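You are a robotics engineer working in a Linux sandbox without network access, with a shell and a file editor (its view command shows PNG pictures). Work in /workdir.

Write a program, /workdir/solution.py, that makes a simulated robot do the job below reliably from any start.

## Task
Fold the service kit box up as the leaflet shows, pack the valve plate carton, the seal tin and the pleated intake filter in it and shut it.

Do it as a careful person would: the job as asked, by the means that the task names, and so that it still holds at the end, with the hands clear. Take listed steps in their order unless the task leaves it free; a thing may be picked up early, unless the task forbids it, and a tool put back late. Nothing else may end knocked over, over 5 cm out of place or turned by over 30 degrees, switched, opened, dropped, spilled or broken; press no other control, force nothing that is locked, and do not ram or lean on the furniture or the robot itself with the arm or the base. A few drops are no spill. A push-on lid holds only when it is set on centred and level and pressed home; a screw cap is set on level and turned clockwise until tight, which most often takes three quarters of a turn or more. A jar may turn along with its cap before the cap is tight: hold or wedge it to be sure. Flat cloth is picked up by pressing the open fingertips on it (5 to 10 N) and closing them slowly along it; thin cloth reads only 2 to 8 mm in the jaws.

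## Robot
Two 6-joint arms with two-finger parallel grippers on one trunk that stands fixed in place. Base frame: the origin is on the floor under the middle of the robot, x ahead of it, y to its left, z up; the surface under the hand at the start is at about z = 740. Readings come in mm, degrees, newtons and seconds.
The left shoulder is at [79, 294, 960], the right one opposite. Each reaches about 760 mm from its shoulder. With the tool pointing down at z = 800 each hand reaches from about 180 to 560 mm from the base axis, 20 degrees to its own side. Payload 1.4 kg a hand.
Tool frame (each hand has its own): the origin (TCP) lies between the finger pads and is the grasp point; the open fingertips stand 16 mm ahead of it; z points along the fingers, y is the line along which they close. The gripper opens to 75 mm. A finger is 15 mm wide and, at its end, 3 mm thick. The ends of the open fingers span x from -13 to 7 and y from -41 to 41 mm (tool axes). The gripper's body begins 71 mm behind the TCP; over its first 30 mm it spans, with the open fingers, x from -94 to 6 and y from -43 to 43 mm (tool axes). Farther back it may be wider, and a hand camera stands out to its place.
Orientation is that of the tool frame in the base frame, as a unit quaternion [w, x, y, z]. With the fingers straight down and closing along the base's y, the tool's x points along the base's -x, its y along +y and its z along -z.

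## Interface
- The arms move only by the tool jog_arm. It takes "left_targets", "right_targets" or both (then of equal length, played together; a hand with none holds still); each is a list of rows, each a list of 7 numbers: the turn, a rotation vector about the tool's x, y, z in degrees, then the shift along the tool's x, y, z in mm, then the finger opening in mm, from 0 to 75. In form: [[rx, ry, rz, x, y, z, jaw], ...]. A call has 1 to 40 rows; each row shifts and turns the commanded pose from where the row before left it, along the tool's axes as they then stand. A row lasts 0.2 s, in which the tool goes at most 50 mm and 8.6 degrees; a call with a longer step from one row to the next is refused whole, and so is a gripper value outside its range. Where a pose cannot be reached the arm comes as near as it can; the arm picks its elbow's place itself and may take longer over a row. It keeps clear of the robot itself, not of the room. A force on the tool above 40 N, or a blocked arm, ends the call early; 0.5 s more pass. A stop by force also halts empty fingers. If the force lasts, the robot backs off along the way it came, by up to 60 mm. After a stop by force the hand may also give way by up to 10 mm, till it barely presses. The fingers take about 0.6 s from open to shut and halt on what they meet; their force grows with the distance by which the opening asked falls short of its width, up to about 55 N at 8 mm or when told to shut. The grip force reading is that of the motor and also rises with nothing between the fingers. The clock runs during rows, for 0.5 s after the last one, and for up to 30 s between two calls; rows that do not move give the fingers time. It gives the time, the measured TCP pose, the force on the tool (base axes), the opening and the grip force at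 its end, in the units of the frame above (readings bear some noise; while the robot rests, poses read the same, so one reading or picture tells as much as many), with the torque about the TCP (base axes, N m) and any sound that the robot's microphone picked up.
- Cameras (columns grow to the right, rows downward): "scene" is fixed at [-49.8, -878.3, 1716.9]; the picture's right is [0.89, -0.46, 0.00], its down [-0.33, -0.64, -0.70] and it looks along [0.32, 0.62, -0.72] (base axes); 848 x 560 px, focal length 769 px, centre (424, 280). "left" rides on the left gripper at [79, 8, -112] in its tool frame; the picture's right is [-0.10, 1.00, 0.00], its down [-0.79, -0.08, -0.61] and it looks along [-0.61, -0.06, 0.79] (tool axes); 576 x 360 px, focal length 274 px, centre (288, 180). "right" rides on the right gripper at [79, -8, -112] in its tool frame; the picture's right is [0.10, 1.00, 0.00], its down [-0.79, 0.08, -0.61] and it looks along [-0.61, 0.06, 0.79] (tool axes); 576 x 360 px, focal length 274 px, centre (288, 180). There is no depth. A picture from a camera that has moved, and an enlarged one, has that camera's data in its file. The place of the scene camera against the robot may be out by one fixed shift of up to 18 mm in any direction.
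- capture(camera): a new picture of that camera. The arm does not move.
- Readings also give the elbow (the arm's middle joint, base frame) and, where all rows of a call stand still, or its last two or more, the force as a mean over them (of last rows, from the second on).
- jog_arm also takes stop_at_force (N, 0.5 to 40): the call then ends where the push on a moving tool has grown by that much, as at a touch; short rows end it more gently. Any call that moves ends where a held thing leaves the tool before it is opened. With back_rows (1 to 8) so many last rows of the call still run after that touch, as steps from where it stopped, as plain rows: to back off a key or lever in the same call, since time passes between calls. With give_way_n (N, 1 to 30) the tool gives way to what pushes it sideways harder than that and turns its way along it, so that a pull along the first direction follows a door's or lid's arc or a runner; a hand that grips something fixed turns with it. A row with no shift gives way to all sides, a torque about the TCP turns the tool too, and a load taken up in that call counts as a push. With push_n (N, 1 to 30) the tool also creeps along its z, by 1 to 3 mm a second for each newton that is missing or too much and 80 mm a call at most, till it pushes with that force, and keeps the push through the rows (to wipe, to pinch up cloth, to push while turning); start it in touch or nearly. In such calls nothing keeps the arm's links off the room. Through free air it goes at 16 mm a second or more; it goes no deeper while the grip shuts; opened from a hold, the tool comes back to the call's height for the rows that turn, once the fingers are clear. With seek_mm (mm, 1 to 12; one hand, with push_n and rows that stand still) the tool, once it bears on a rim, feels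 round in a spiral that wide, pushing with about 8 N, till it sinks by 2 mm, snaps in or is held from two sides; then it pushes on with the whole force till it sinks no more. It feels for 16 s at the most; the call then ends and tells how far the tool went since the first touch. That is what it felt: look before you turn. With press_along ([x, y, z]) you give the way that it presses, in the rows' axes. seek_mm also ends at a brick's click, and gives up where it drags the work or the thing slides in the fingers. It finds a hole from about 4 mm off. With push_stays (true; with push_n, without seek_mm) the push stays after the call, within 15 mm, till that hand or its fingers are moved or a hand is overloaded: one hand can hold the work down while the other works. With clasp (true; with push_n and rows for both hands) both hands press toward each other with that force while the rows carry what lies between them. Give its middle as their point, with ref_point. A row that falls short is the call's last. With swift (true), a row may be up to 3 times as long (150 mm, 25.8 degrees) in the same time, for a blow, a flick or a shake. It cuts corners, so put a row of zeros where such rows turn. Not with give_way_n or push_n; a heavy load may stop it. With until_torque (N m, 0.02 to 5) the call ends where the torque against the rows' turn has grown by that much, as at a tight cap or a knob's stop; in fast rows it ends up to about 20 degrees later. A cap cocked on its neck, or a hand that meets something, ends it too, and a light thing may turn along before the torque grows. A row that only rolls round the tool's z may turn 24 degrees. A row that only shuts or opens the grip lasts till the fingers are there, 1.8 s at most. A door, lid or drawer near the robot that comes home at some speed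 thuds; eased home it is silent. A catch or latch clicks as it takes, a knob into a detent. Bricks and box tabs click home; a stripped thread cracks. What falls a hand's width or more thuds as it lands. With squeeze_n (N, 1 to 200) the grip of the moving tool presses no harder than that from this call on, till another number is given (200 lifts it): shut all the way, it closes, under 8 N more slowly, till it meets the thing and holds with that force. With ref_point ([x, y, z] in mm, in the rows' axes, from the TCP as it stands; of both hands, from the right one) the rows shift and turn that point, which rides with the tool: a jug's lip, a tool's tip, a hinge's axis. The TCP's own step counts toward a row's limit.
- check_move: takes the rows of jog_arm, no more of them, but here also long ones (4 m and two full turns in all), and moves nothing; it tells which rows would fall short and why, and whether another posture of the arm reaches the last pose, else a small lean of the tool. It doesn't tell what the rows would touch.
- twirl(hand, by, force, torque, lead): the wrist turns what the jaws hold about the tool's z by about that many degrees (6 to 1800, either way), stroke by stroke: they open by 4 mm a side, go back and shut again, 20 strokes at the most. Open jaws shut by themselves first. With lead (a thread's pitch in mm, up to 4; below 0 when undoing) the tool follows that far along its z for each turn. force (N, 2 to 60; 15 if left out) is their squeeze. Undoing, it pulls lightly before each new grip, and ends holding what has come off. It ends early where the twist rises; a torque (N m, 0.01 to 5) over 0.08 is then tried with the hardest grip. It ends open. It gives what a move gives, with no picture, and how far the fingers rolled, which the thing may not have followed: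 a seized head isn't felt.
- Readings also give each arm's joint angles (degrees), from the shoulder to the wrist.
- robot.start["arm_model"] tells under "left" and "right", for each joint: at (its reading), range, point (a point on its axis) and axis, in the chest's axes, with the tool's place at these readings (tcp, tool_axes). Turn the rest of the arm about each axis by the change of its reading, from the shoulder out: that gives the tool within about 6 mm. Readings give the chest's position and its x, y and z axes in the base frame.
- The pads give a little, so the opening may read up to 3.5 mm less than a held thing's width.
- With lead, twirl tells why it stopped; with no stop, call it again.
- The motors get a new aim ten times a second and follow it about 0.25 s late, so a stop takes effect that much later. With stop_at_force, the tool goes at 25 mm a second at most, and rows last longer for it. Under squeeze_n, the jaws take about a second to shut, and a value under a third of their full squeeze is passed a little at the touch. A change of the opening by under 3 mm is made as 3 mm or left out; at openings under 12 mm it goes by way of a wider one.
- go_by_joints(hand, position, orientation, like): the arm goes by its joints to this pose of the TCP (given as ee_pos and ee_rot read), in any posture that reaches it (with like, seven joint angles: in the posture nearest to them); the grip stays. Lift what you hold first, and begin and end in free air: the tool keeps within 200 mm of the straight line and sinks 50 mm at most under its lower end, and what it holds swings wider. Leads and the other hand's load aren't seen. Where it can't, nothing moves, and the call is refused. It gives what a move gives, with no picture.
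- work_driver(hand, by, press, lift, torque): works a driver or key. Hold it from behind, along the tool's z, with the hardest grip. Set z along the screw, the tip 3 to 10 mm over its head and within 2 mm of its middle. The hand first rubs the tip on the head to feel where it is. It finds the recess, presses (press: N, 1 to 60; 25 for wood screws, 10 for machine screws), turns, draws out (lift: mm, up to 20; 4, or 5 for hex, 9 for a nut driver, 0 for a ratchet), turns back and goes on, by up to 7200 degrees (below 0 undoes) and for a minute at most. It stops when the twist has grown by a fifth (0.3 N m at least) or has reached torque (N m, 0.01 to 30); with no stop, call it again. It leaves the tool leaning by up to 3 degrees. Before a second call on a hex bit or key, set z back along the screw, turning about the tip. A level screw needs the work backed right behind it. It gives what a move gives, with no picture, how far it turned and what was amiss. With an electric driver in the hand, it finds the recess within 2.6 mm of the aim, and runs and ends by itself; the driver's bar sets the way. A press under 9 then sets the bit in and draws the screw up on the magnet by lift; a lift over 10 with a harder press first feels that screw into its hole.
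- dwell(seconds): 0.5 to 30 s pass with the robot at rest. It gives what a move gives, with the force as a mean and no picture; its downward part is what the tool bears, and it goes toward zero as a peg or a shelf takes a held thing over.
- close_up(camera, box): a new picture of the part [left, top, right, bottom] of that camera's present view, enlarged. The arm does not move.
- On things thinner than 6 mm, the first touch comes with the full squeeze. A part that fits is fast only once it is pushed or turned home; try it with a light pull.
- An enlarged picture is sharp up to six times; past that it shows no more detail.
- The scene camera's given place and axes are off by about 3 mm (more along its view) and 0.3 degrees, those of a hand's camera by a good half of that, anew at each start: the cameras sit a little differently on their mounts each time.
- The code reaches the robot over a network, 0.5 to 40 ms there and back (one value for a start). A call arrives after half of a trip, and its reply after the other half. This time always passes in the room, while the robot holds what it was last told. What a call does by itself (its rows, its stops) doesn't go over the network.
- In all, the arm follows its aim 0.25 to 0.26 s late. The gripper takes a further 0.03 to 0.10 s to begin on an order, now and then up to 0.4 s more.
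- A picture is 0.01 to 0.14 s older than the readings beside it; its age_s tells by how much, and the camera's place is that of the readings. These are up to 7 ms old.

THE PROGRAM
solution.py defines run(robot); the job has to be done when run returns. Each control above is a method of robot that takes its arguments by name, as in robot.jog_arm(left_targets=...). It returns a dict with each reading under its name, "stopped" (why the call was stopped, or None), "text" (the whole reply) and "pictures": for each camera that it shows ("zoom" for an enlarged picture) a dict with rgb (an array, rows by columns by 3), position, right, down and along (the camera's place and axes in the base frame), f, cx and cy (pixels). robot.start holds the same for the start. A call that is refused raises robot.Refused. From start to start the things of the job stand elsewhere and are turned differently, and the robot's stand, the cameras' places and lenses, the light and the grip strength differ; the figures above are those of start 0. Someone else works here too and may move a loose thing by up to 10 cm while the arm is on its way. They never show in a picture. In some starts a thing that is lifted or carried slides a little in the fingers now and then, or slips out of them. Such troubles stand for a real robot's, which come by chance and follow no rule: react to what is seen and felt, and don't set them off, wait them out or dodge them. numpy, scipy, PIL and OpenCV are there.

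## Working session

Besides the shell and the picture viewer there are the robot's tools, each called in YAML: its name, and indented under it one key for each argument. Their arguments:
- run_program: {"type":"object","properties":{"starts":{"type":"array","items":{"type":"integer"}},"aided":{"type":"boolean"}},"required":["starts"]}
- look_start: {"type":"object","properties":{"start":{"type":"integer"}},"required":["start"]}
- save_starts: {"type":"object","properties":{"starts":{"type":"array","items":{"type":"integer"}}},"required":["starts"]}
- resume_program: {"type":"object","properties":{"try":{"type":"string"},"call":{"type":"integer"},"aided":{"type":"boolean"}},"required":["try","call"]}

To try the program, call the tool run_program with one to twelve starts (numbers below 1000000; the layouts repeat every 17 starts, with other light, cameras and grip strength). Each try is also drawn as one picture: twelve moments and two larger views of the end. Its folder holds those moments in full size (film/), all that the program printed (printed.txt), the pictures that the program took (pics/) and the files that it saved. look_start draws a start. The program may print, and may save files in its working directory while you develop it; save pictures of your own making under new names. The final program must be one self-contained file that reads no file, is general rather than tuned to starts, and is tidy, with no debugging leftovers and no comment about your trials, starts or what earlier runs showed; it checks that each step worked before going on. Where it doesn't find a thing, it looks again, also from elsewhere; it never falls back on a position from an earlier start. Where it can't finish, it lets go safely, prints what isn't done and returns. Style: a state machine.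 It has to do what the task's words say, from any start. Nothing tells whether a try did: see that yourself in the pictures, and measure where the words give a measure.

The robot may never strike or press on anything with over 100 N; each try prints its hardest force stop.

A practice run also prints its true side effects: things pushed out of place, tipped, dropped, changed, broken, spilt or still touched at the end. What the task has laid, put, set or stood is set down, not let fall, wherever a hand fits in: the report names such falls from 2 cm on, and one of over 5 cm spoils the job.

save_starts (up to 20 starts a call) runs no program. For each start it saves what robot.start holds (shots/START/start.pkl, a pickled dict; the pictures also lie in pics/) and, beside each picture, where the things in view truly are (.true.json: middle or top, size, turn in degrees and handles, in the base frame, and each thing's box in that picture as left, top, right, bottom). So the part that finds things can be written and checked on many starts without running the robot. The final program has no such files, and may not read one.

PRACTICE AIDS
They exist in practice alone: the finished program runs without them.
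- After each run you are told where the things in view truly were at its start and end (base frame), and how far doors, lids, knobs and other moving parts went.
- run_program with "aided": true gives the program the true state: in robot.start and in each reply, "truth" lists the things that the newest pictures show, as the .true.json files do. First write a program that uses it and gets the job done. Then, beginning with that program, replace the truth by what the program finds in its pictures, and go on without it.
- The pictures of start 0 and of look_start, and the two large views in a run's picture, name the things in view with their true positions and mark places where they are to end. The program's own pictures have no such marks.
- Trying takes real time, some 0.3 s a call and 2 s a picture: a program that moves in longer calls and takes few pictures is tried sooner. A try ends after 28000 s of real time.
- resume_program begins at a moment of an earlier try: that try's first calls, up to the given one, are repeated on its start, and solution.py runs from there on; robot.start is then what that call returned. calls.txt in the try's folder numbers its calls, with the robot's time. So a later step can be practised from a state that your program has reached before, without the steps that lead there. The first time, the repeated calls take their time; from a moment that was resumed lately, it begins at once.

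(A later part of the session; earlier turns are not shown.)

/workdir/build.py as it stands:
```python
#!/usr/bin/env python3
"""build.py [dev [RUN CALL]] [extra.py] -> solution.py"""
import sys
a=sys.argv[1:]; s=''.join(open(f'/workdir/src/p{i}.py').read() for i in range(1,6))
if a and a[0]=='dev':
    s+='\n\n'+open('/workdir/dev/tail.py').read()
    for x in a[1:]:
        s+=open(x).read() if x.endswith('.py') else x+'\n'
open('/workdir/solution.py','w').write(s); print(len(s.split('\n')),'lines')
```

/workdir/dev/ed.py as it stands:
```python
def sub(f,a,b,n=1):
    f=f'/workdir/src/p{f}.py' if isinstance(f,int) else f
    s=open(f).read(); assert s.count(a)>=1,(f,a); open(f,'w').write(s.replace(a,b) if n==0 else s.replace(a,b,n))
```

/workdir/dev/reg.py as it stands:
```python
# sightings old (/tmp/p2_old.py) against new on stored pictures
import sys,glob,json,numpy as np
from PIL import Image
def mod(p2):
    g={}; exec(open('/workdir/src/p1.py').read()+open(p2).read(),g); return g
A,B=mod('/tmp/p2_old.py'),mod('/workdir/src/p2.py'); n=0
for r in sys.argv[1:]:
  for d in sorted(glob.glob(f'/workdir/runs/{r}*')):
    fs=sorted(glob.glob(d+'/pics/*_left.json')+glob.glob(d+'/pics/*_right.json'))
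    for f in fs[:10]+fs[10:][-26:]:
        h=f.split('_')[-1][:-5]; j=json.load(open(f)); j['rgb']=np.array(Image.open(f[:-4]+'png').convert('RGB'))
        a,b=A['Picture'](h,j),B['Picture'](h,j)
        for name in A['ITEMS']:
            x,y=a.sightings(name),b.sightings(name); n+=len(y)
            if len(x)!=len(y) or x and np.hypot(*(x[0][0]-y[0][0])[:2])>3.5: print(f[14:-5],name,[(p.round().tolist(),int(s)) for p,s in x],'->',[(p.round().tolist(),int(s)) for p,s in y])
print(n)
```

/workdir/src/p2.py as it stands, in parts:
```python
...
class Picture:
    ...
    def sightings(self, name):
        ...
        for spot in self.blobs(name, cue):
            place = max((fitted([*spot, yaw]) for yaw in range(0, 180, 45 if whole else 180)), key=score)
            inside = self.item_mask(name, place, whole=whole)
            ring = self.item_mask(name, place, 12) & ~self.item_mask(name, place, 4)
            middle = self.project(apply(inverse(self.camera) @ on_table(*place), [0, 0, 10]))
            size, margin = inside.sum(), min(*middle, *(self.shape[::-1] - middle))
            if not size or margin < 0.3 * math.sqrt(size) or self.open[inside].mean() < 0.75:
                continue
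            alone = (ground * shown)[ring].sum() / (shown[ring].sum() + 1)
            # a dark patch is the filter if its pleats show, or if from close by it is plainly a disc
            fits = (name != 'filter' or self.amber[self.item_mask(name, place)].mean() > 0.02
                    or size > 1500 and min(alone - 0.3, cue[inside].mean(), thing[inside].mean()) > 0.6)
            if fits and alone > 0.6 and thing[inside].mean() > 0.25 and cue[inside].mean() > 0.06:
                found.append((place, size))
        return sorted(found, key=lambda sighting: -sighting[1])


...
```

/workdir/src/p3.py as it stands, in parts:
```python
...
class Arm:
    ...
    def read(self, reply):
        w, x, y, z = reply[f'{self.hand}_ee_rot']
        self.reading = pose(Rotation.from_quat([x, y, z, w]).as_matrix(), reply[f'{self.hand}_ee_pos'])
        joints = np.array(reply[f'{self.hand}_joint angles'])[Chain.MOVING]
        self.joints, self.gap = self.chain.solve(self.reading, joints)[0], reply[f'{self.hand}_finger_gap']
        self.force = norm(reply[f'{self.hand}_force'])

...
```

View /tmp/c.png

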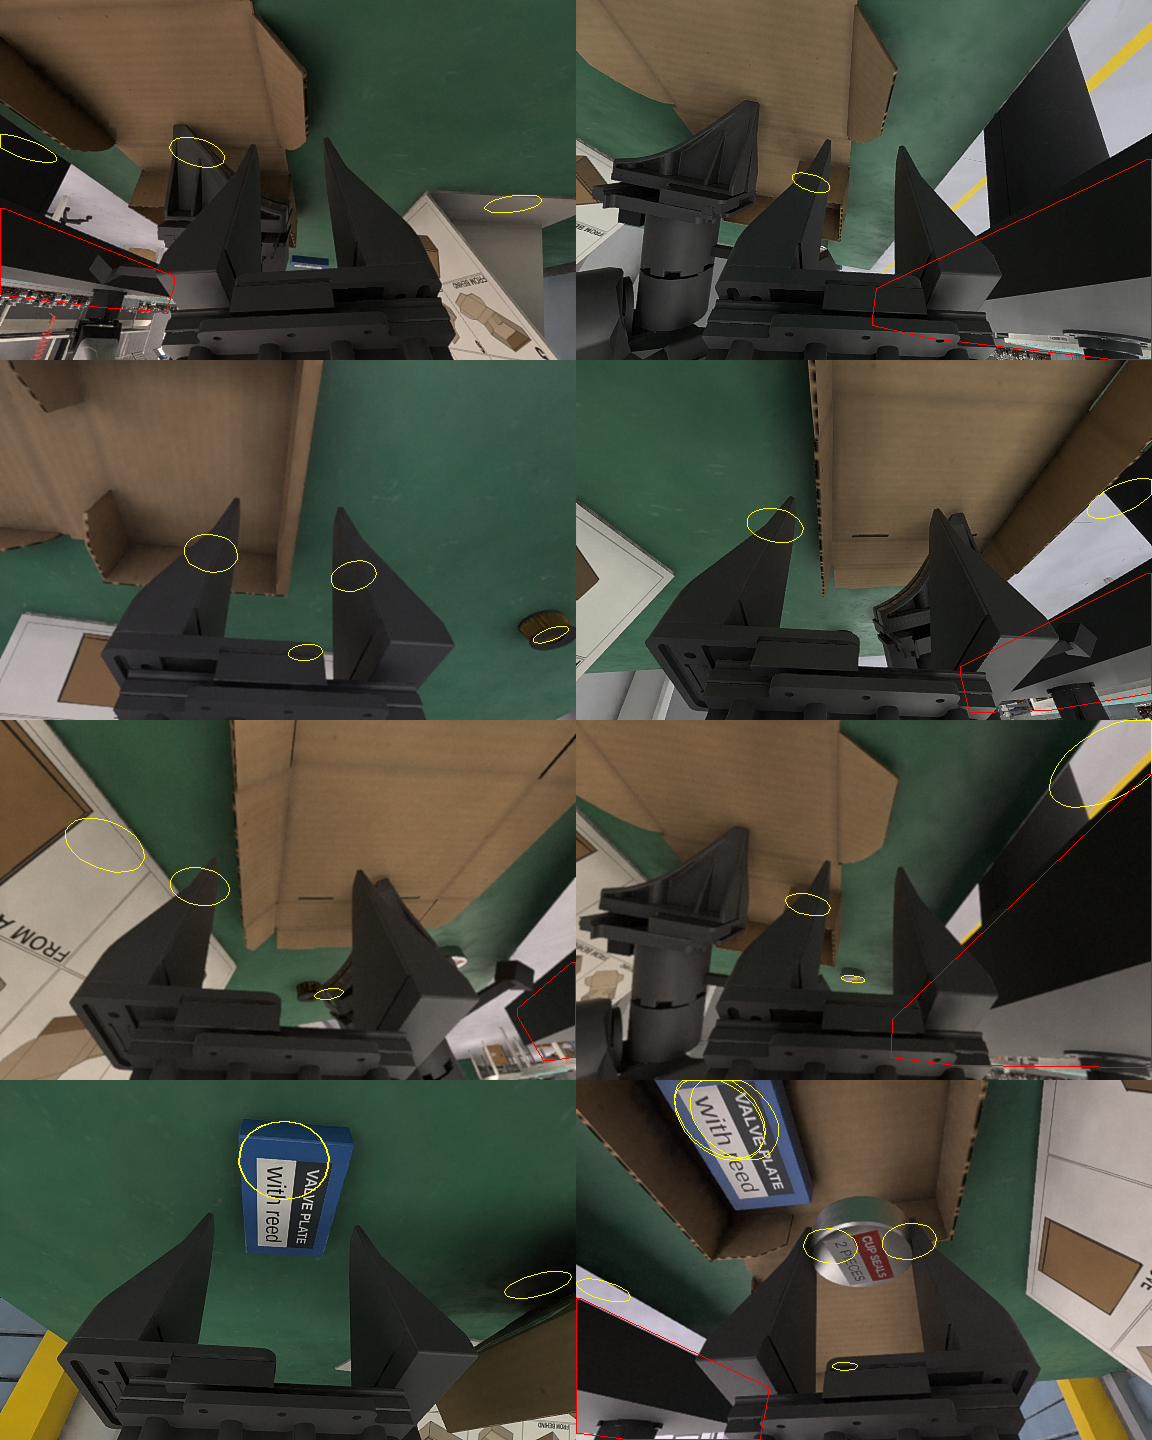

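```bash
cd /workdir && python - <<'E'
exec(open('dev/ed.py').read())
sub(2,"alone = (ground * shown)[ring].sum() / (shown[ring].sum() + 1)","alone = (ground * shown - cue / 2)[ring].sum() / (shown[ring].sum() + 1)")
E
(timeout 280 python dev/reg.py 108 > /tmp/reg.txt 2>&1 & timeout 280 python dev/reg.py 102 > /tmp/reg2.txt 2>&1; wait;  cat /tmp/reg.txt /tmp/reg2.txt | cut -c1-200); sed -n 286,425p src/p5.py
```

```text
108_start44/pics/527_left filter [([441.0, -135.0, 0.0], 1589)] -> []
108_start46/pics/540_left tin [([449.0, -135.0, 0.0], 1980)] -> []
108_start46/pics/570_left filter [([435.0, -8.0, 0.0], 3062), ([374.0, -3.0, 0.0], 2900), ([375.0, -4.0, 0.0], 2879)] -> [([435.0, -8.0, 0.0], 3062)]
108_start47/pics/476_left filter [([231.0, 151.0, 0.0], 971)] -> []
108_start49/pics/485_right filter [([622.0, 500.0, 0.0], 383)] -> []
108_start49/pics/499_right filter [([618.0, 503.0, 0.0], 391)] -> []
108_start53/pics/551_right carton [([359.0, 16.0, 175.0], 9110)] -> []
233
102_start35/pics/543_right carton [([349.0, 9.0, 0.0], 10096)] -> []
102_start35/pics/595_left filter [([437.0, 17.0, 0.0], 3273), ([374.0, 19.0, 0.0], 2800)] -> [([437.0, 17.0, 0.0], 3273)]
102_start35/pics/627_left filter [([318.0, -55.0, 0.0], 1182), ([318.0, -56.0, 0.0], 1168), ([349.0, -57.0, 0.0], 1017)] -> [([318.0, -55.0, 0.0], 1182), ([318.0, -56.0, 0.0], 1168)]
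102_start37/pics/559_right filter [([357.0, -64.0, 0.0], 588)] -> []
102_start37/pics/669_right carton [([369.0, 14.0, 7.0], 10321)] -> []
102_start37/pics/712_left filter [([390.0, -0.0, 0.0], 3032)] -> []
102_start38/pics/538_left filter [([253.0, -12.0, 0.0], 2892)] -> []
102_start38/pics/548_left filter [([427.0, -30.0, 0.0], 2779), ([368.0, -30.0, 0.0], 2638)] -> [([427.0, -30.0, 0.0], 2779)]
102_start40/pics/442_right filter [([341.0, -58.0, 0.0], 548)] -> []
102_start40/pics/601_left filter [([432.0, -27.0, 0.0], 2676), ([372.0, -28.0, 0.0], 2500), ([372.0, -29.0, 0.0], 2489)] -> [([432.0, -27.0, 0.0], 2676)]
246
        width, r = station.width, station.width + 6 - 75
        self.approach(hand, station.way(r, 25, 4, -1, 75))
        if self.belief.angles[name] >= self.FLAT:
            return
        self.go(hand, station.way(r, 9, 4, -1, 75), rest=2)
        self.rig.settle(hand)
        self.go(hand, *[station.way(r, 3, 4, -1, 75, (0, -f)) for f in (0, 5)], speed=3, rest=1)
        self.go(hand, station.way(r, 3, 4, -1, 75, (0, -12)))
        self.go(hand, station.way(r, 3, 3.5, -1, 75, (-4, -20)))
        self.belief.doubt({name: (0, 45)})
        self.rig.grip(hand, 0, 11)
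        lifted = 0
        for angle in range(0, 36, 5):
            if arm.gap < width - 4:
                break
            out, up = width * cos(angle), width * sin(angle)
            r = min(0, out - math.sqrt(arm.gap ** 2 - up ** 2))
            way = station.way(r, 3, -slope(up - 3, out - r), -1, 0, (-4, -25), arm.gap)
            if arm.solve(way.tool, arm.wanted)[1] > 4:
                break
            self.go(hand, way, squeeze_n=14)
            lifted = angle
        self.rig.wait(1)
        self.belief.expect({name: max(0, 0.6 * (lifted - 12))}, 6)
        self.belief.disturb(1.5, 0.7)
        self.go(hand, station.way(r - 5, 25, -6, -1, 75), squeeze_n=200)

    def fold(self, name, hand):
        """Bend a raised panel over till it stays up."""
        _, lean, tilt, jaw, stop, enough = self.FOLDS[name[:4]]
        station = self.station(name, hand)

        def way(r, z, push=(0, 0)):
            return station.way(r, z, tilt, 1, jaw, push)

        hold = self.easiest_hold(name, hand)[1] if 'side' in name else Hold(0, 152, 34)
        self.approach(hand, way(station.width + 5, 68), hold)
        for _ in range(2):
            angle = self.belief.angles[name]
            if not self.FLAT <= angle < enough:
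                return
            self.stroke(name, hand, way, station.width, 3.5 + lean / 8, 70 if angle < 28 else stop)
            self.look(hand)

    def stroke(self, name, hand, way, width, low, stop):
        """Lead a panel along its arc with one pad, never far ahead of where the pad has got to."""
        arm, first = self.arms[hand], min(self.belief.angles[name], 80)
        low = max(low, width * (sin(first) - 0.3))
        top = low + width * (1 - sin(first)) - 1.5

        def arc(angle, gain=1.0, reached=180):
            facing = min(angle, reached + 8)
            wound = np.interp(angle, [first, first / 0.65 + 5], [0.1, 1])
            moment = gain * wound * np.interp(angle, [90, 140], [190, 125])
            across = moment / np.interp(angle, [70, 92], [width, top])
            inward = np.interp(facing, [20, 45, 65, 85, 110, 130], [5, 3.5, 2, 0, 0, 1.5])
            inward *= 1 if first < 28 else wound
            push = turn([0, 0, facing])[:2, :2] @ [-inward, across]
            if angle < 90:
                return way(width * cos(angle), low + width * (sin(angle) - sin(first)), push)
            return way(top * cos(angle) + 1.5, top * sin(angle) + 1.5 + max(0, angle - 140) / 8, push)

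        edge = width * cos(first)
        self.go(hand, way(edge + 12, 62), way(edge + 10, low + 20), rest=2)
        self.go(hand, way(edge + 8, low), speed=5, rest=2)
        self.rig.settle(hand)
        self.belief.doubt({name: (0, 120)})
        self.go(hand, way(edge, low), arc(first), speed=4)
        angles = np.arange(first, 182, 3)
        path, reached, gain = np.array([arc(angle).spot for angle in angles]), first, 1
        for _ in range(14):
            self.go(hand, *[arc(min(reached + ahead, stop + 10, 180), gain, reached)
                            for ahead in (10, 20)], speed=6)
            was, reached = reached, angles[np.linalg.norm(path - arm.spot, axis=1).argmin()]
            gain += 0.2 if reached < was + 8 else -0.3 if reached > was + 30 else -0.2 * (gain > 1.1)
            gain = np.clip(gain, 0.5, 1.8)
            if reached >= stop or reached > stop - 16 and gain > 1.3:
                break
        rest = max(first, 0.65 * reached - 8 * (reached < 100))
        if 'side' in name and reached > 100:  # the longer a crease is held, the less it springs back
            self.go(hand, arc(136, 2), speed=6)
            self.rig.wait(12)
            rest = 81
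        self.rig.wait(3 if reached > 100 else 1)
        self.belief.expect({name: rest}, 8)
        out = width * cos(rest) + 12
        self.go(hand, arm.way().raised(4), way(out, top + 3), way(out, 70), speed=15, rest=2)

    # ------------------------------------------------------------ moving the box

    @property
    def home(self):
        """The place where the hands best reach what is still to be folded."""
        far_side = self.belief.angles[signed('side', -self.near)]
        return np.array([366 if far_side < 45 else 386, -25 * self.near, 90 + 90 * self.near])

    def at_home(self, exactly):
        x, y, yaw = self.belief.place - self.home
        return abs(x) < (12 if exactly else 40) and abs(y) < (25 if exactly else 35) and abs(wrap(yaw)) < 8

    def wall_way(self, name, hand, z, jaw):
        return Station(self, hand, name, 35 * self.own_side(hand), 15).way(4, z, 5, 0, jaw)

    def easiest_drag(self, names):
        def ease(name, hand):
            way = self.wall_way(name, hand, 27, 50)
            there = way.moved(on_table(*self.home) @ inverse(self.belief.box))
            return self.arms[hand].ease(way, way.raised(50), there) - 6 * self.failures[name, hand]

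        return max(itertools.product(sorted(names), HANDS), key=lambda pair: ease(*pair))

    def drag(self, name, hand):
        """Take the box by a standing side and slide it home."""
        self.approach(hand, self.wall_way(name, hand, 75, 50))
        self.go(hand, self.wall_way(name, hand, 27, 50), rest=1)
        require(0.5 < self.rig.grip(hand, 0, 30) < 8, 'the fingers missed the side')
        self.belief.disturb(6, 3, self.home)
        self.go(hand, self.arms[hand].way().raised(4), self.wall_way(name, hand, 31, 0),
                self.wall_way(name, hand, 27, 0), speed=15, swing=4, rest=2)
        self.rig.grip(hand, 50)
        self.go(hand, self.wall_way(name, hand, 80, 50), rest=2)
        self.look(hand)

    # ------------------------------------------------------------ ears and front wall

    def turn_ear(self, end, sign):
        """Take a standing ear from above and turn it in about its crease."""
        name, side = signed(f'{end} ear', sign), signed('side', sign)
        hand, hold, stop, toward = ((self.rear, Hold(24 * self.near, -30, 33), 155, 1) if end == 'back'
                                    else (self.front, Hold(0, 150, 15), 138, -1))
        near, now = sign == self.near, self.belief.angles[name]
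        first = now  # the wrist may not reach round to the ear as it stands

        def way(angle, z=31, jaw=0, wall=88):
            spot = apply(panel_frames({side: wall, name: angle})[name],
                         [sign * (85 + min(z, 45)), toward * (104 if near else 112), CARD / 2])
            camera = toward * panel_frames({side: wall, name: max(angle, first)})[name][:2, 1]
            lean, camera = (-12 * camera, -camera) if near else ((0, 0), camera)
            return self.way([*spot[:2], z], lean, camera, jaw=jaw)
```

```bash
cd /workdir && python dev/it.py 108_start53:551_right:carton 102_start35:543_right:carton 102_start37:669_right:carton 102_start37:712_left:filter 108_start46:540_left:tin 102_start38:538_left:filter 2>/dev/null
```

```text
/workdir/runs/108_start53/pics/551_right.json
carton [359.  16. 175.] 9110 alone 0.53 True thing 1.0 cue 0.69 amber 0.0
/workdir/runs/102_start35/pics/543_right.json
carton [349.   9.   0.] 10096 alone 0.6 True thing 1.0 cue 0.68 amber 0.0
/workdir/runs/102_start37/pics/669_right.json
carton [369.  14.   7.] 10321 alone 0.55 True thing 1.0 cue 0.67 amber 0.0
/workdir/runs/102_start37/pics/712_left.json
  skip [416.  86.   0.] 0 -77.0 nan
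filter [390.  -0.   0.] 3032 alone 0.58 True thing 0.99 cue 0.17 amber 0.021
filter [408. -69.   0.] 1406 alone 0.22 True thing 0.83 cue 0.77 amber 0.172
/workdir/runs/108_start46/pics/540_left.json
tin [ 449. -135.    0.] 1980 alone 0.5 True thing 0.9 cue 0.11 amber 0.015
/workdir/runs/102_start38/pics/538_left.json
  skip [405.  58.   0.] 0 -71.0 nan
filter [253. -12.   0.] 2892 alone 0.59 True thing 0.99 cue 0.1 amber 0.058
filter [356. -29.   0.] 2801 alone 0.55 False thing 0.99 cue 0.26 amber 0.018
filter [415. -94.   0.] 1444 alone 0.31 True thing 0.58 cue 0.78 amber 0.475
```

View /tmp/c.png

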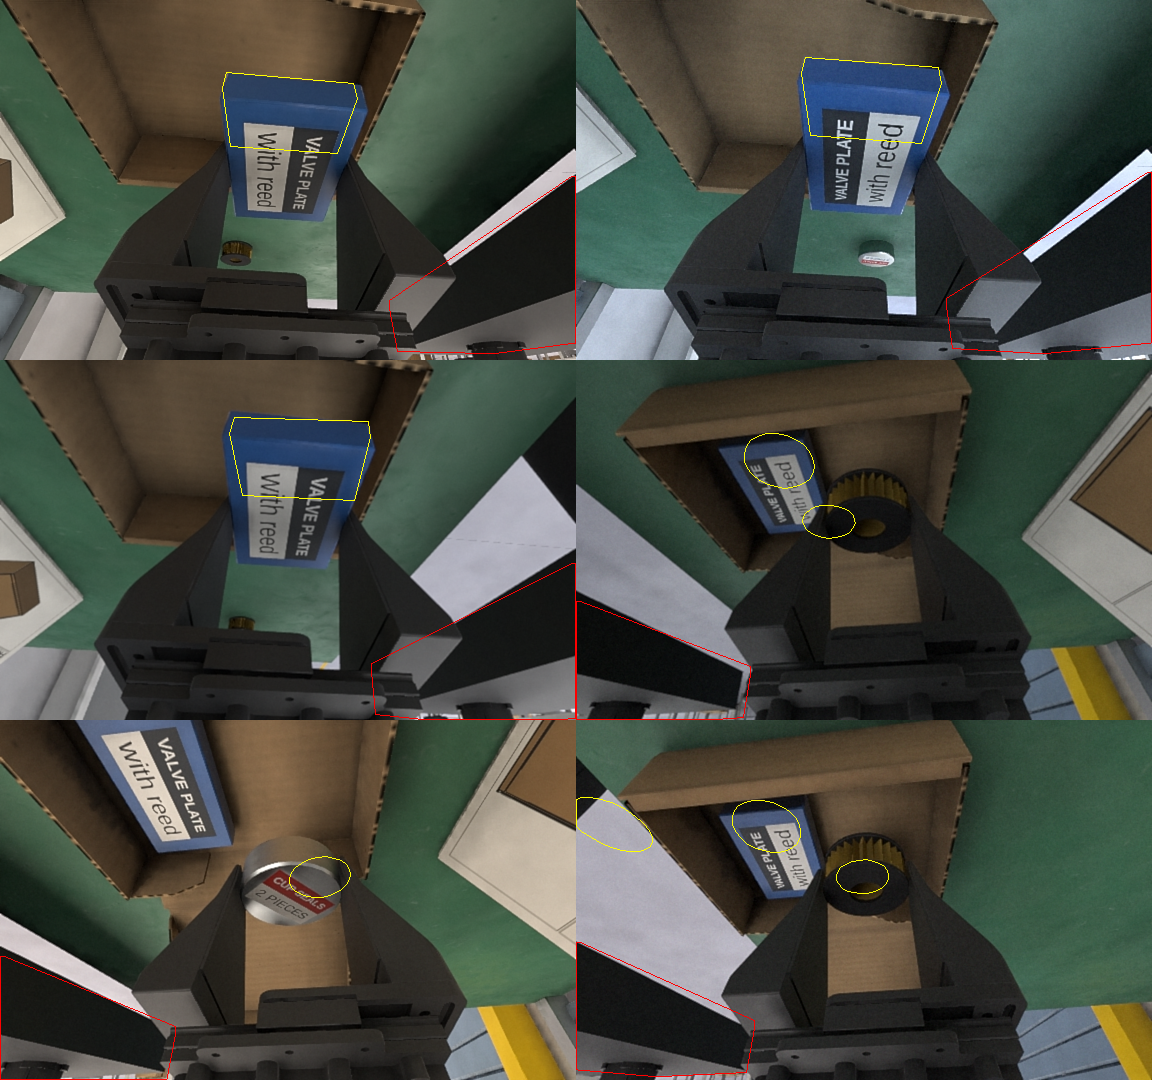

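```bash
cd /workdir && cp -r src bak/src_112 && python build.py dev "STOP=lambda j,name: len(Dev.troubles)>6 or Dev.states>48"
```

```text
2002 lines
```

run_program:
  starts: [120,121,122,123,124,125,126,127,128,129]
  aided: true

```text
start 120: the program ran to its end; ended at 983 s after 568 calls; force stops 0; side effects: none; picture: runs/112_start120/film.png
truly, at the start (base frame, mm): service kit box middle [353.0, -59.0, 741.0], turned 165.0 degrees; valve plate carton middle [449.0, -418.0, 749.0], turned 100.0 degrees; service kit box inside top [353.0, -61.0, 743.0], turned 165.0 degrees; seal tin middle [325.0, 203.0, 750.0], turned -12.0 degrees; pleated intake filter middle [482.0, 158.0, 751.0], turned -19.0 degrees; service kit box back wall middle [328.0, -152.0, 741.0], turned to -0.0 degrees (shut 90.0, open 0.0); service kit box lid middle [304.0, -239.0, 741.0], turned to -0.0 degrees (shut 90.0, open 0.0); service kit box right back ear middle [221.0, -123.0, 741.0], turned to 0.0 degrees (shut 90.0, open 0.0); service kit box right lid wing middle [207.0, -216.0, 741.0], turned to 0.0 degrees (shut 90.0, open 0.0); service kit box left lid wing middle [400.0, -268.0, 741.0], turned to 0.0 degrees (shut 90.0, open 0.0); service kit box lid flap middle [282.0, -322.0, 741.0], turned to 0.0 degrees (shut 90.0, open 0.0); service kit box left back ear middle [435.0, -180.0, 741.0], turned to 0.0 degrees (shut 90.0, open 0.0); service kit box right side middle [246.0, -31.0, 741.0], turned to 0.0 degrees (shut 90.0, open 0.0); service kit box left side middle [460.0, -88.0, 741.0], turned to 0.0 degrees (shut 90.0, open 0.0); service kit box front wall middle [378.0, 33.0, 741.0], turned to -0.0 degrees (shut 90.0, open 0.0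); service kit box right front ear middle [272.0, 63.0, 741.0], turned to -0.0 degrees (shut 90.0, open 0.0)
truly, at the end (base frame, mm): service kit box middle [389.0, -23.0, 741.0], turned 176.0 degrees; service kit box right back ear middle [324.0, -87.0, 766.0], turned to 89.4 degrees (shut 90.0, open 0.0); service kit box back wall middle [384.0, -96.0, 766.0], turned to 88.2 degrees (shut 90.0, open 0.0); service kit box lid middle [388.0, -30.0, 789.0], turned to 91.8 degrees (shut 90.0, open 0.0); service kit box right lid wing middle [310.0, -21.0, 772.0], turned to 100.4 degrees (shut 90.0, open 0.0); service kit box right side middle [302.0, -17.0, 766.0], turned to 89.2 degrees (shut 90.0, open 0.0); service kit box wall top middle [394.0, 45.0, 790.0], turned to 83.4 degrees (shut 90.0, open 0.0); service kit box front wall middle [394.0, 48.0, 766.0], turned to 89.4 degrees (shut 90.0, open 0.0); service kit box left side middle [475.0, -30.0, 766.0], turned to 89.2 degrees (shut 90.0, open 0.0); service kit box inner wall middle [393.0, 41.0, 767.0], turned to 95.7 degrees (shut 90.0, open 0.0); service kit box lid flap middle [393.0, 37.0, 770.0], turned to 88.0 degrees (shut 90.0, open 0.0); box leaflet middle [654.0, -155.0, 873.0], turned -91.0 degrees
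truly, parts that move: service kit box back wall turns from 90 (shut) to 0 (open) degrees: -0 at the start, -1.3 to 90.5 on the way, 88.2 at the end; service kit box lid turns from 90 (shut) to 0 (open) degrees: -0 at the start, -0.3 to 91.8 on the way, 91.8 at the end; service kit box right back ear turns from 90 (shut) to 0 (open) degrees: 0 at the start, -8.3 to 154.9 on the way, 89.4 at the end; service kit box right lid wing turns from 90 (shut) to 0 (open) degrees: 0 at the start, 0 to 172 on the way, 100.4 at the end; service kit box left lid wing turns from 90 (shut) to 0 (open) degrees: 0 at the start, 0 to 166.9 on the way, 96.4 at the end; service kit box lid flap turns from 90 (shut) to 0 (open) degrees: 0 at the start, 0 to 106.9 on the way, 88 at the end; service kit box left back ear turns from 90 (shut) to 0 (open) degrees: 0 at the start, -2.1 to 154.6 on the way, 89.4 at the end; service kit box right side turns from 90 (shut) to 0 (open) degrees: 0 at the start, 0 to 138.6 on the way, 89.2 at the end
end: calls 568 clock 982.7 states 29

start 121: the program ran to its end; ended at 1029 s after 578 calls; force stops 0; side effects: none; picture: runs/112_start121/film.png
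truly, at the start (base frame, mm): service kit box middle [328.0, 17.0, 741.0], turned -162.0 degrees; valve plate carton middle [322.0, -381.0, 749.0], turned 70.0 degrees; service kit box inside top [328.0, 15.0, 743.0], turned -162.0 degrees; seal tin middle [227.0, 267.0, 750.0], turned 28.0 degrees; pleated intake filter middle [412.0, 248.0, 751.0], turned 58.0 degrees; service kit box wall top middle [290.0, 134.0, 741.0], turned to -0.0 degrees (shut 90.0, open 0.0); service kit box front wall middle [298.0, 108.0, 741.0], turned to -0.0 degrees (shut 90.0, open 0.0); service kit box inner wall middle [282.0, 160.0, 741.0], turned to 0.0 degrees (shut 90.0, open 0.0); service kit box back wall middle [357.0, -74.0, 741.0], turned to -0.0 degrees (shut 90.0, open 0.0); service kit box right back ear middle [252.0, -108.0, 741.0], turned to 0.0 degrees (shut 90.0, open 0.0); service kit box lid middle [385.0, -160.0, 741.0], turned to -0.0 degrees (shut 90.0, open 0.0); service kit box right lid wing middle [291.0, -194.0, 741.0], turned to 0.0 degrees (shut 90.0, open 0.0); service kit box left front ear middle [403.0, 144.0, 741.0], turned to -0.0 degrees (shut 90.0, open 0.0); service kit box right front ear middle [193.0, 76.0, 741.0], turned to -0.0 degrees (shut 90.0, open 0.0); service kit box right side middle [222.0, -17.0, 741.0], turned to 0.0 degrees (shut 90.0, open 0.0); service kit box left side middle [433.0, 51.0, 741.0], turned to 0.0 degrees (shut 90.0, open 0.0)
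truly, at the end (base frame, mm): service kit box inside top [398.0, -26.0, 743.0], turned 177.0 degrees; service kit box back wall middle [394.0, -96.0, 766.0], turned to 89.5 degrees (shut 90.0, open 0.0); service kit box lid middle [397.0, -30.0, 786.0], turned to 93.3 degrees (shut 90.0, open 0.0); service kit box right lid wing middle [318.0, -23.0, 768.0], turned to 98.5 degrees (shut 90.0, open 0.0); service kit box wall top middle [401.0, 44.0, 790.0], turned to 85.7 degrees (shut 90.0, open 0.0); service kit box right side middle [311.0, -20.0, 766.0], turned to 89.5 degrees (shut 90.0, open 0.0); service kit box front wall middle [402.0, 47.0, 766.0], turned to 89.4 degrees (shut 90.0, open 0.0); service kit box inner wall middle [401.0, 40.0, 766.0], turned to 93.4 degrees (shut 90.0, open 0.0); service kit box left side middle [484.0, -29.0, 766.0], turned to 89.5 degrees (shut 90.0, open 0.0)
truly, parts that move: service kit box wall top turns from 90 (shut) to 0 (open) degrees: -0 at the start, -0 to 110.8 on the way, 85.7 at the end; service kit box front wall turns from 90 (shut) to 0 (open) degrees: -0 at the start, -0 to 90.5 on the way, 89.4 at the end; service kit box inner wall turns from 90 (shut) to 0 (open) degrees: 0 at the start, 0 to 106.2 on the way, 93.4 at the end; service kit box back wall turns from 90 (shut) to 0 (open) degrees: -0 at the start, -1 to 90.6 on the way, 89.5 at the end; service kit box right back ear turns from 90 (shut) to 0 (open) degrees: 0 at the start, -7.2 to 154.7 on the way, 89.6 at the end; service kit box lid turns from 90 (shut) to 0 (open) degrees: -0 at the start, -0.4 to 93.3 on the way, 93.3 at the end; service kit box right lid wing turns from 90 (shut) to 0 (open) degrees: 0 at the start, 0 to 170.8 on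 the way, 98.5 at the end; service kit box left front ear turns from 90 (shut) to 0 (open) degrees: -0 at the start, -4.7 to 137.1 on the way, 89.6 at the end
pack carton failed: the carton is not where it was
end: calls 578 clock 1028.7 states 30

start 122: the program ran to its end; ended at 936 s after 545 calls; force stops 2, the hardest at 40 N; side effects: none; picture: runs/112_start122/film.png
truly, at the start (base frame, mm): service kit box middle [418.0, 14.0, 741.0], turned -178.0 degrees; valve plate carton middle [608.0, -255.0, 749.0], turned -49.0 degrees; service kit box inside top [418.0, 12.0, 743.0], turned -178.0 degrees; seal tin middle [483.0, 266.0, 750.0], turned 86.0 degrees; pleated intake filter middle [422.0, 343.0, 751.0], turned 15.0 degrees; service kit box right front ear middle [305.0, 108.0, 741.0], turned to -0.0 degrees (shut 90.0, open 0.0); service kit box inner wall middle [414.0, 164.0, 741.0], turned to 0.0 degrees (shut 90.0, open 0.0); service kit box wall top middle [415.0, 137.0, 741.0], turned to -0.0 degrees (shut 90.0, open 0.0); service kit box front wall middle [416.0, 109.0, 741.0], turned to -0.0 degrees (shut 90.0, open 0.0); service kit box right side middle [308.0, 11.0, 741.0], turned to 0.0 degrees (shut 90.0, open 0.0); service kit box lid flap middle [426.0, -258.0, 741.0], turned to 0.0 degrees (shut 90.0, open 0.0); service kit box right lid wing middle [323.0, -178.0, 741.0], turned to 0.0 degrees (shut 90.0, open 0.0); service kit box left front ear middle [526.0, 114.0, 741.0], turned to -0.0 degrees (shut 90.0, open 0.0); service kit box right back ear middle [311.0, -84.0, 741.0], turned to 0.0 degrees (shut 90.0, open 0.0); service kit box lid middle [423.0, -172.0, 741.0], turned to -0.0 degrees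 (shut 90.0, open 0.0); service kit box back wall middle [421.0, -82.0, 741.0], turned to -0.0 degrees (shut 90.0, open 0.0)
truly, at the end (base frame, mm): service kit box middle [408.0, -24.0, 741.0], turned 179.0 degrees; service kit box right back ear middle [348.0, -92.0, 766.0], turned to 89.4 degrees (shut 90.0, open 0.0); service kit box back wall middle [407.0, -96.0, 766.0], turned to 87.6 degrees (shut 90.0, open 0.0); service kit box right lid wing middle [329.0, -28.0, 768.0], turned to 100.4 degrees (shut 90.0, open 0.0); service kit box wall top middle [409.0, 45.0, 790.0], turned to 83.0 degrees (shut 90.0, open 0.0); service kit box lid middle [408.0, -31.0, 786.0], turned to 95.2 degrees (shut 90.0, open 0.0); service kit box right side middle [321.0, -23.0, 766.0], turned to 89.7 degrees (shut 90.0, open 0.0); service kit box front wall middle [409.0, 48.0, 766.0], turned to 89.4 degrees (shut 90.0, open 0.0); service kit box inner wall middle [409.0, 41.0, 767.0], turned to 96.2 degrees (shut 90.0, open 0.0); service kit box lid flap middle [409.0, 37.0, 763.0], turned to 84.4 degrees (shut 90.0, open 0.0); service kit box left side middle [495.0, -25.0, 766.0], turned to 89.7 degrees (shut 90.0, open 0.0)
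truly, parts that move: service kit box right front ear turns from 90 (shut) to 0 (open) degrees: -0 at the start, -6.4 to 137.7 on the way, 89.6 at the end; service kit box inner wall turns from 90 (shut) to 0 (open) degrees: 0 at the start, 0 to 105.7 on the way, 96.2 at the end; service kit box wall top turns from 90 (shut) to 0 (open) degrees: -0 at the start, -0 to 112.2 on the way, 83 at the end; service kit box front wall turns from 90 (shut) to 0 (open) degrees: -0 at the start, -0 to 91.6 on the way, 89.4 at the end; service kit box right side turns from 90 (shut) to 0 (open) degrees: 0 at the start, 0 to 137.6 on the way, 89.7 at the end; service kit box lid flap turns from 90 (shut) to 0 (open) degrees: 0 at the start, 0 to 106.7 on the way, 84.4 at the end; service kit box right lid wing turns from 90 (shut) to 0 (open) degrees: 0 at the start, 0 to 172 on the way, 100.4 at the end; service kit box left front ear turns from 90 (shut) to 0 (open) degrees: -0 at the start, -1.5 to 137.4 on the way, 89.6 at the end
end: calls 545 clock 936.2 states 28

start 123: the program ran to its end; ended at 1107 s after 689 calls; force stops 0; side effects: none; picture: runs/112_start123/film.png
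truly, at the start (base frame, mm): service kit box middle [529.0, 46.0, 741.0], turned -164.0 degrees; valve plate carton middle [410.0, -447.0, 749.0], turned -93.0 degrees; seal tin middle [461.0, 317.0, 750.0], turned -37.0 degrees; pleated intake filter middle [580.0, 330.0, 751.0], turned 173.0 degrees; service kit box right front ear middle [396.0, 109.0, 741.0], turned to -0.0 degrees (shut 90.0, open 0.0); service kit box right back ear middle [450.0, -76.0, 741.0], turned to 0.0 degrees (shut 90.0, open 0.0); service kit box inner wall middle [487.0, 190.0, 741.0], turned to 0.0 degrees (shut 90.0, open 0.0); service kit box wall top middle [495.0, 164.0, 741.0], turned to -0.0 degrees (shut 90.0, open 0.0); service kit box right side middle [423.0, 15.0, 741.0], turned to 0.0 degrees (shut 90.0, open 0.0); service kit box front wall middle [502.0, 138.0, 741.0], turned to -0.0 degrees (shut 90.0, open 0.0); service kit box right lid wing middle [486.0, -164.0, 741.0], turned to 0.0 degrees (shut 90.0, open 0.0); service kit box back wall middle [556.0, -46.0, 741.0], turned to -0.0 degrees (shut 90.0, open 0.0); service kit box left front ear middle [608.0, 171.0, 741.0], turned to -0.0 degrees (shut 90.0, open 0.0); service kit box lid middle [581.0, -133.0, 741.0], turned to 0.0 degrees (shut 90.0, open 0.0); service kit box lid flap middle [606.0, -215.0, 741.0], turned to 0.0 degrees (shut 90.0, open 0.0); service kit box left side middle [635.0, 77.0, 741.0], turned to 0.0 degrees (shut 90.0, open 0.0)
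truly, at the end (base frame, mm): service kit box middle [387.0, -28.0, 741.0], turned 176.0 degrees; valve plate carton middle [410.0, -447.0, 749.0], turned -93.0 degrees; service kit box inside top [387.0, -30.0, 743.0], turned 176.0 degrees; seal tin middle [461.0, 317.0, 750.0], turned -37.0 degrees; pleated intake filter middle [580.0, 330.0, 751.0], turned 173.0 degrees; service kit box lid flap middle [368.0, -300.0, 742.0], turned to 0.0 degrees (shut 90.0, open 0.0); service kit box right lid wing middle [274.0, -210.0, 742.0], turned to 0.2 degrees (shut 90.0, open 0.0); service kit box lid middle [374.0, -214.0, 742.0], turned to -0.1 degrees (shut 90.0, open 0.0); service kit box left lid wing middle [474.0, -224.0, 742.0], turned to 0.2 degrees (shut 90.0, open 0.0); service kit box inner wall middle [395.0, 78.0, 808.0], turned to 15.3 degrees (shut 90.0, open 0.0); service kit box right back ear middle [317.0, -92.0, 771.0], turned to 89.4 degrees (shut 90.0, open 0.0); service kit box back wall middle [381.0, -124.0, 742.0], turned to 0.0 degrees (shut 90.0, open 0.0); service kit box wall top middle [395.0, 76.0, 781.0], turned to 23.1 degrees (shut 90.0, open 0.0); service kit box right front ear middle [328.0, 50.0, 772.0], turned to 79.3 degrees (shut 90.0, open 0.0); service kit box left back ear middle [449.0, -102.0, 771.0], turned to 87.3 degrees (shut 90.0, open 0.0); service kit box front wall middle [394.0, 59.0, 760.0], turned to 49.0 degrees (shut 90.0, open 0.0)
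truly, parts that move: service kit box right front ear turns from 90 (shut) to 0 (open) degrees: -0 at the start, -4.6 to 137.7 on the way, 79.3 at the end; service kit box right back ear turns from 90 (shut) to 0 (open) degrees: 0 at the start, -4.6 to 155 on the way, 89.4 at the end; service kit box inner wall turns from 90 (shut) to 0 (open) degrees: 0 at the start, -1.2 to 54.8 on the way, 15.3 at the end; service kit box wall top turns from 90 (shut) to 0 (open) degrees: -0 at the start, -5.3 to 110 on the way, 23.1 at the end; service kit box right side turns from 90 (shut) to 0 (open) degrees: 0 at the start, 0 to 136.8 on the way, 76.2 at the end; service kit box front wall turns from 90 (shut) to 0 (open) degrees: -0 at the start, -0 to 88.7 on the way, 49 at the end; service kit box right lid wing turns from 90 (shut) to 0 (open) degrees: 0 at the start, 0 to 0.4 on the way, 0.2 at the end; service kit box back wall turns from 90 (shut) to 0 (open) degrees: -0 at the start, -2 to 0.6 on the way, 0 at the end
roll failed: the double wall does not shut
roll failed: the double wall does not shut
roll failed: the double wall does not shut
roll failed: the double wall does not shut
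roll failed: the double wall does not shut
roll failed: the double wall does not shut
roll failed: the double wall does not shut
end: calls 689 clock 1106.9 states 27

start 124: the program ran to its end; ended at 947 s after 557 calls; force stops 4, the hardest at 40 N; side effects: none; picture: runs/112_start124/film.png
truly, at the start (base frame, mm): service kit box middle [403.0, 43.0, 741.0], turned 177.0 degrees; valve plate carton middle [317.0, -491.0, 749.0], turned -99.0 degrees; service kit box inside top [403.0, 41.0, 743.0], turned 177.0 degrees; seal tin middle [386.0, 296.0, 750.0], turned 155.0 degrees; pleated intake filter middle [474.0, 399.0, 751.0], turned 150.0 degrees; service kit box right back ear middle [288.0, -46.0, 741.0], turned to 0.0 degrees (shut 90.0, open 0.0); service kit box right lid wing middle [293.0, -140.0, 741.0], turned to 0.0 degrees (shut 90.0, open 0.0); service kit box back wall middle [398.0, -53.0, 741.0], turned to -0.0 degrees (shut 90.0, open 0.0); service kit box lid middle [393.0, -143.0, 741.0], turned to -0.0 degrees (shut 90.0, open 0.0); service kit box right side middle [293.0, 49.0, 741.0], turned to 0.0 degrees (shut 90.0, open 0.0); service kit box right front ear middle [298.0, 147.0, 741.0], turned to -0.0 degrees (shut 90.0, open 0.0); service kit box inner wall middle [411.0, 193.0, 741.0], turned to 0.0 degrees (shut 90.0, open 0.0); service kit box lid flap middle [388.0, -229.0, 741.0], turned to 0.0 degrees (shut 90.0, open 0.0); service kit box wall top middle [410.0, 166.0, 741.0], turned to -0.0 degrees (shut 90.0, open 0.0); service kit box front wall middle [408.0, 139.0, 741.0], turned to -0.0 degrees (shut 90.0, open 0.0); service kit box left lid wing middle [493.0, -151.0, 741.0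], turned to 0.0 degrees (shut 90.0, open 0.0)
truly, at the end (base frame, mm): service kit box middle [392.0, -21.0, 741.0], turned -178.0 degrees; service kit box right back ear middle [334.0, -91.0, 766.0], turned to 89.8 degrees (shut 90.0, open 0.0); service kit box back wall middle [394.0, -93.0, 766.0], turned to 87.4 degrees (shut 90.0, open 0.0); service kit box right lid wing middle [313.0, -27.0, 773.0], turned to 100.5 degrees (shut 90.0, open 0.0); service kit box lid middle [392.0, -28.0, 791.0], turned to 91.4 degrees (shut 90.0, open 0.0); service kit box right side middle [305.0, -23.0, 766.0], turned to 89.1 degrees (shut 90.0, open 0.0); service kit box wall top middle [389.0, 48.0, 790.0], turned to 86.4 degrees (shut 90.0, open 0.0); service kit box front wall middle [389.0, 51.0, 766.0], turned to 89.4 degrees (shut 90.0, open 0.0); service kit box lid flap middle [390.0, 40.0, 773.0], turned to 88.0 degrees (shut 90.0, open 0.0); service kit box left side middle [478.0, -18.0, 766.0], turned to 89.1 degrees (shut 90.0, open 0.0)
truly, parts that move: service kit box right back ear turns from 90 (shut) to 0 (open) degrees: 0 at the start, -8.5 to 155.1 on the way, 89.8 at the end; service kit box right lid wing turns from 90 (shut) to 0 (open) degrees: 0 at the start, 0 to 172 on the way, 100.5 at the end; service kit box back wall turns from 90 (shut) to 0 (open) degrees: -0 at the start, -0.9 to 90.5 on the way, 87.4 at the end; service kit box lid turns from 90 (shut) to 0 (open) degrees: -0 at the start, -0.6 to 91.4 on the way, 91.4 at the end; service kit box right side turns from 90 (shut) to 0 (open) degrees: 0 at the start, 0 to 138.6 on the way, 89.1 at the end; service kit box right front ear turns from 90 (shut) to 0 (open) degrees: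 -0 at the start, -8.5 to 137.4 on the way, 89.6 at the end; service kit box inner wall turns from 90 (shut) to 0 (open) degrees: 0 at the start, 0 to 107.6 on the way, 92.7 at the end; service kit box lid flap turns from 90 (shut) to 0 (open) degrees: 0 at the start, 0 to 102 on the way, 88 at the end
end: calls 557 clock 947.4 states 28

start 125: the program ran to its end; ended at 904 s after 542 calls; force stops 3, the hardest at 40 N; side effects: none; picture: runs/112_start125/film.png
truly, at the start (base frame, mm): service kit box middle [384.0, -87.0, 741.0], turned 168.0 degrees; valve plate carton middle [414.0, -471.0, 749.0], turned 103.0 degrees; service kit box inside top [383.0, -89.0, 743.0], turned 168.0 degrees; seal tin middle [338.0, 272.0, 750.0], turned 96.0 degrees; pleated intake filter middle [457.0, 211.0, 751.0], turned 125.0 degrees; service kit box back wall middle [364.0, -181.0, 741.0], turned to -0.0 degrees (shut 90.0, open 0.0); service kit box lid middle [345.0, -270.0, 741.0], turned to 0.0 degrees (shut 90.0, open 0.0); service kit box right front ear middle [295.0, 31.0, 741.0], turned to -0.0 degrees (shut 90.0, open 0.0); service kit box right lid wing middle [247.0, -252.0, 741.0], turned to 0.0 degrees (shut 90.0, open 0.0); service kit box inner wall middle [414.0, 60.0, 741.0], turned to 0.0 degrees (shut 90.0, open 0.0); service kit box right back ear middle [256.0, -158.0, 741.0], turned to 0.0 degrees (shut 90.0, open 0.0); service kit box wall top middle [409.0, 33.0, 741.0], turned to -0.0 degrees (shut 90.0, open 0.0); service kit box front wall middle [403.0, 7.0, 741.0], turned to -0.0 degrees (shut 90.0, open 0.0); service kit box lid flap middle [328.0, -354.0, 741.0], turned to 0.0 degrees (shut 90.0,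 open 0.0); service kit box left lid wing middle [443.0, -293.0, 741.0], turned to 0.0 degrees (shut 90.0, open 0.0); service kit box left back ear middle [472.0, -203.0, 741.0], turned to 0.0 degrees (shut 90.0, open 0.0)
truly, at the end (base frame, mm): service kit box middle [400.0, -26.0, 741.0], turned 177.0 degrees; service kit box inside top [400.0, -27.0, 743.0], turned 177.0 degrees; service kit box back wall middle [396.0, -98.0, 766.0], turned to 87.6 degrees (shut 90.0, open 0.0); service kit box wall top middle [404.0, 43.0, 790.0], turned to 81.3 degrees (shut 90.0, open 0.0); service kit box front wall middle [404.0, 46.0, 766.0], turned to 89.5 degrees (shut 90.0, open 0.0); service kit box inner wall middle [404.0, 39.0, 767.0], turned to 97.8 degrees (shut 90.0, open 0.0); service kit box right lid wing middle [321.0, -26.0, 768.0], turned to 100.6 degrees (shut 90.0, open 0.0); service kit box lid middle [400.0, -33.0, 786.0], turned to 95.2 degrees (shut 90.0, open 0.0); service kit box lid flap middle [403.0, 34.0, 763.0], turned to 84.4 degrees (shut 90.0, open 0.0); service kit box right side middle [314.0, -21.0, 766.0], turned to 89.7 degrees (shut 90.0, open 0.0); service kit box left side middle [487.0, -30.0, 766.0], turned to 89.7 degrees (shut 90.0, open 0.0)
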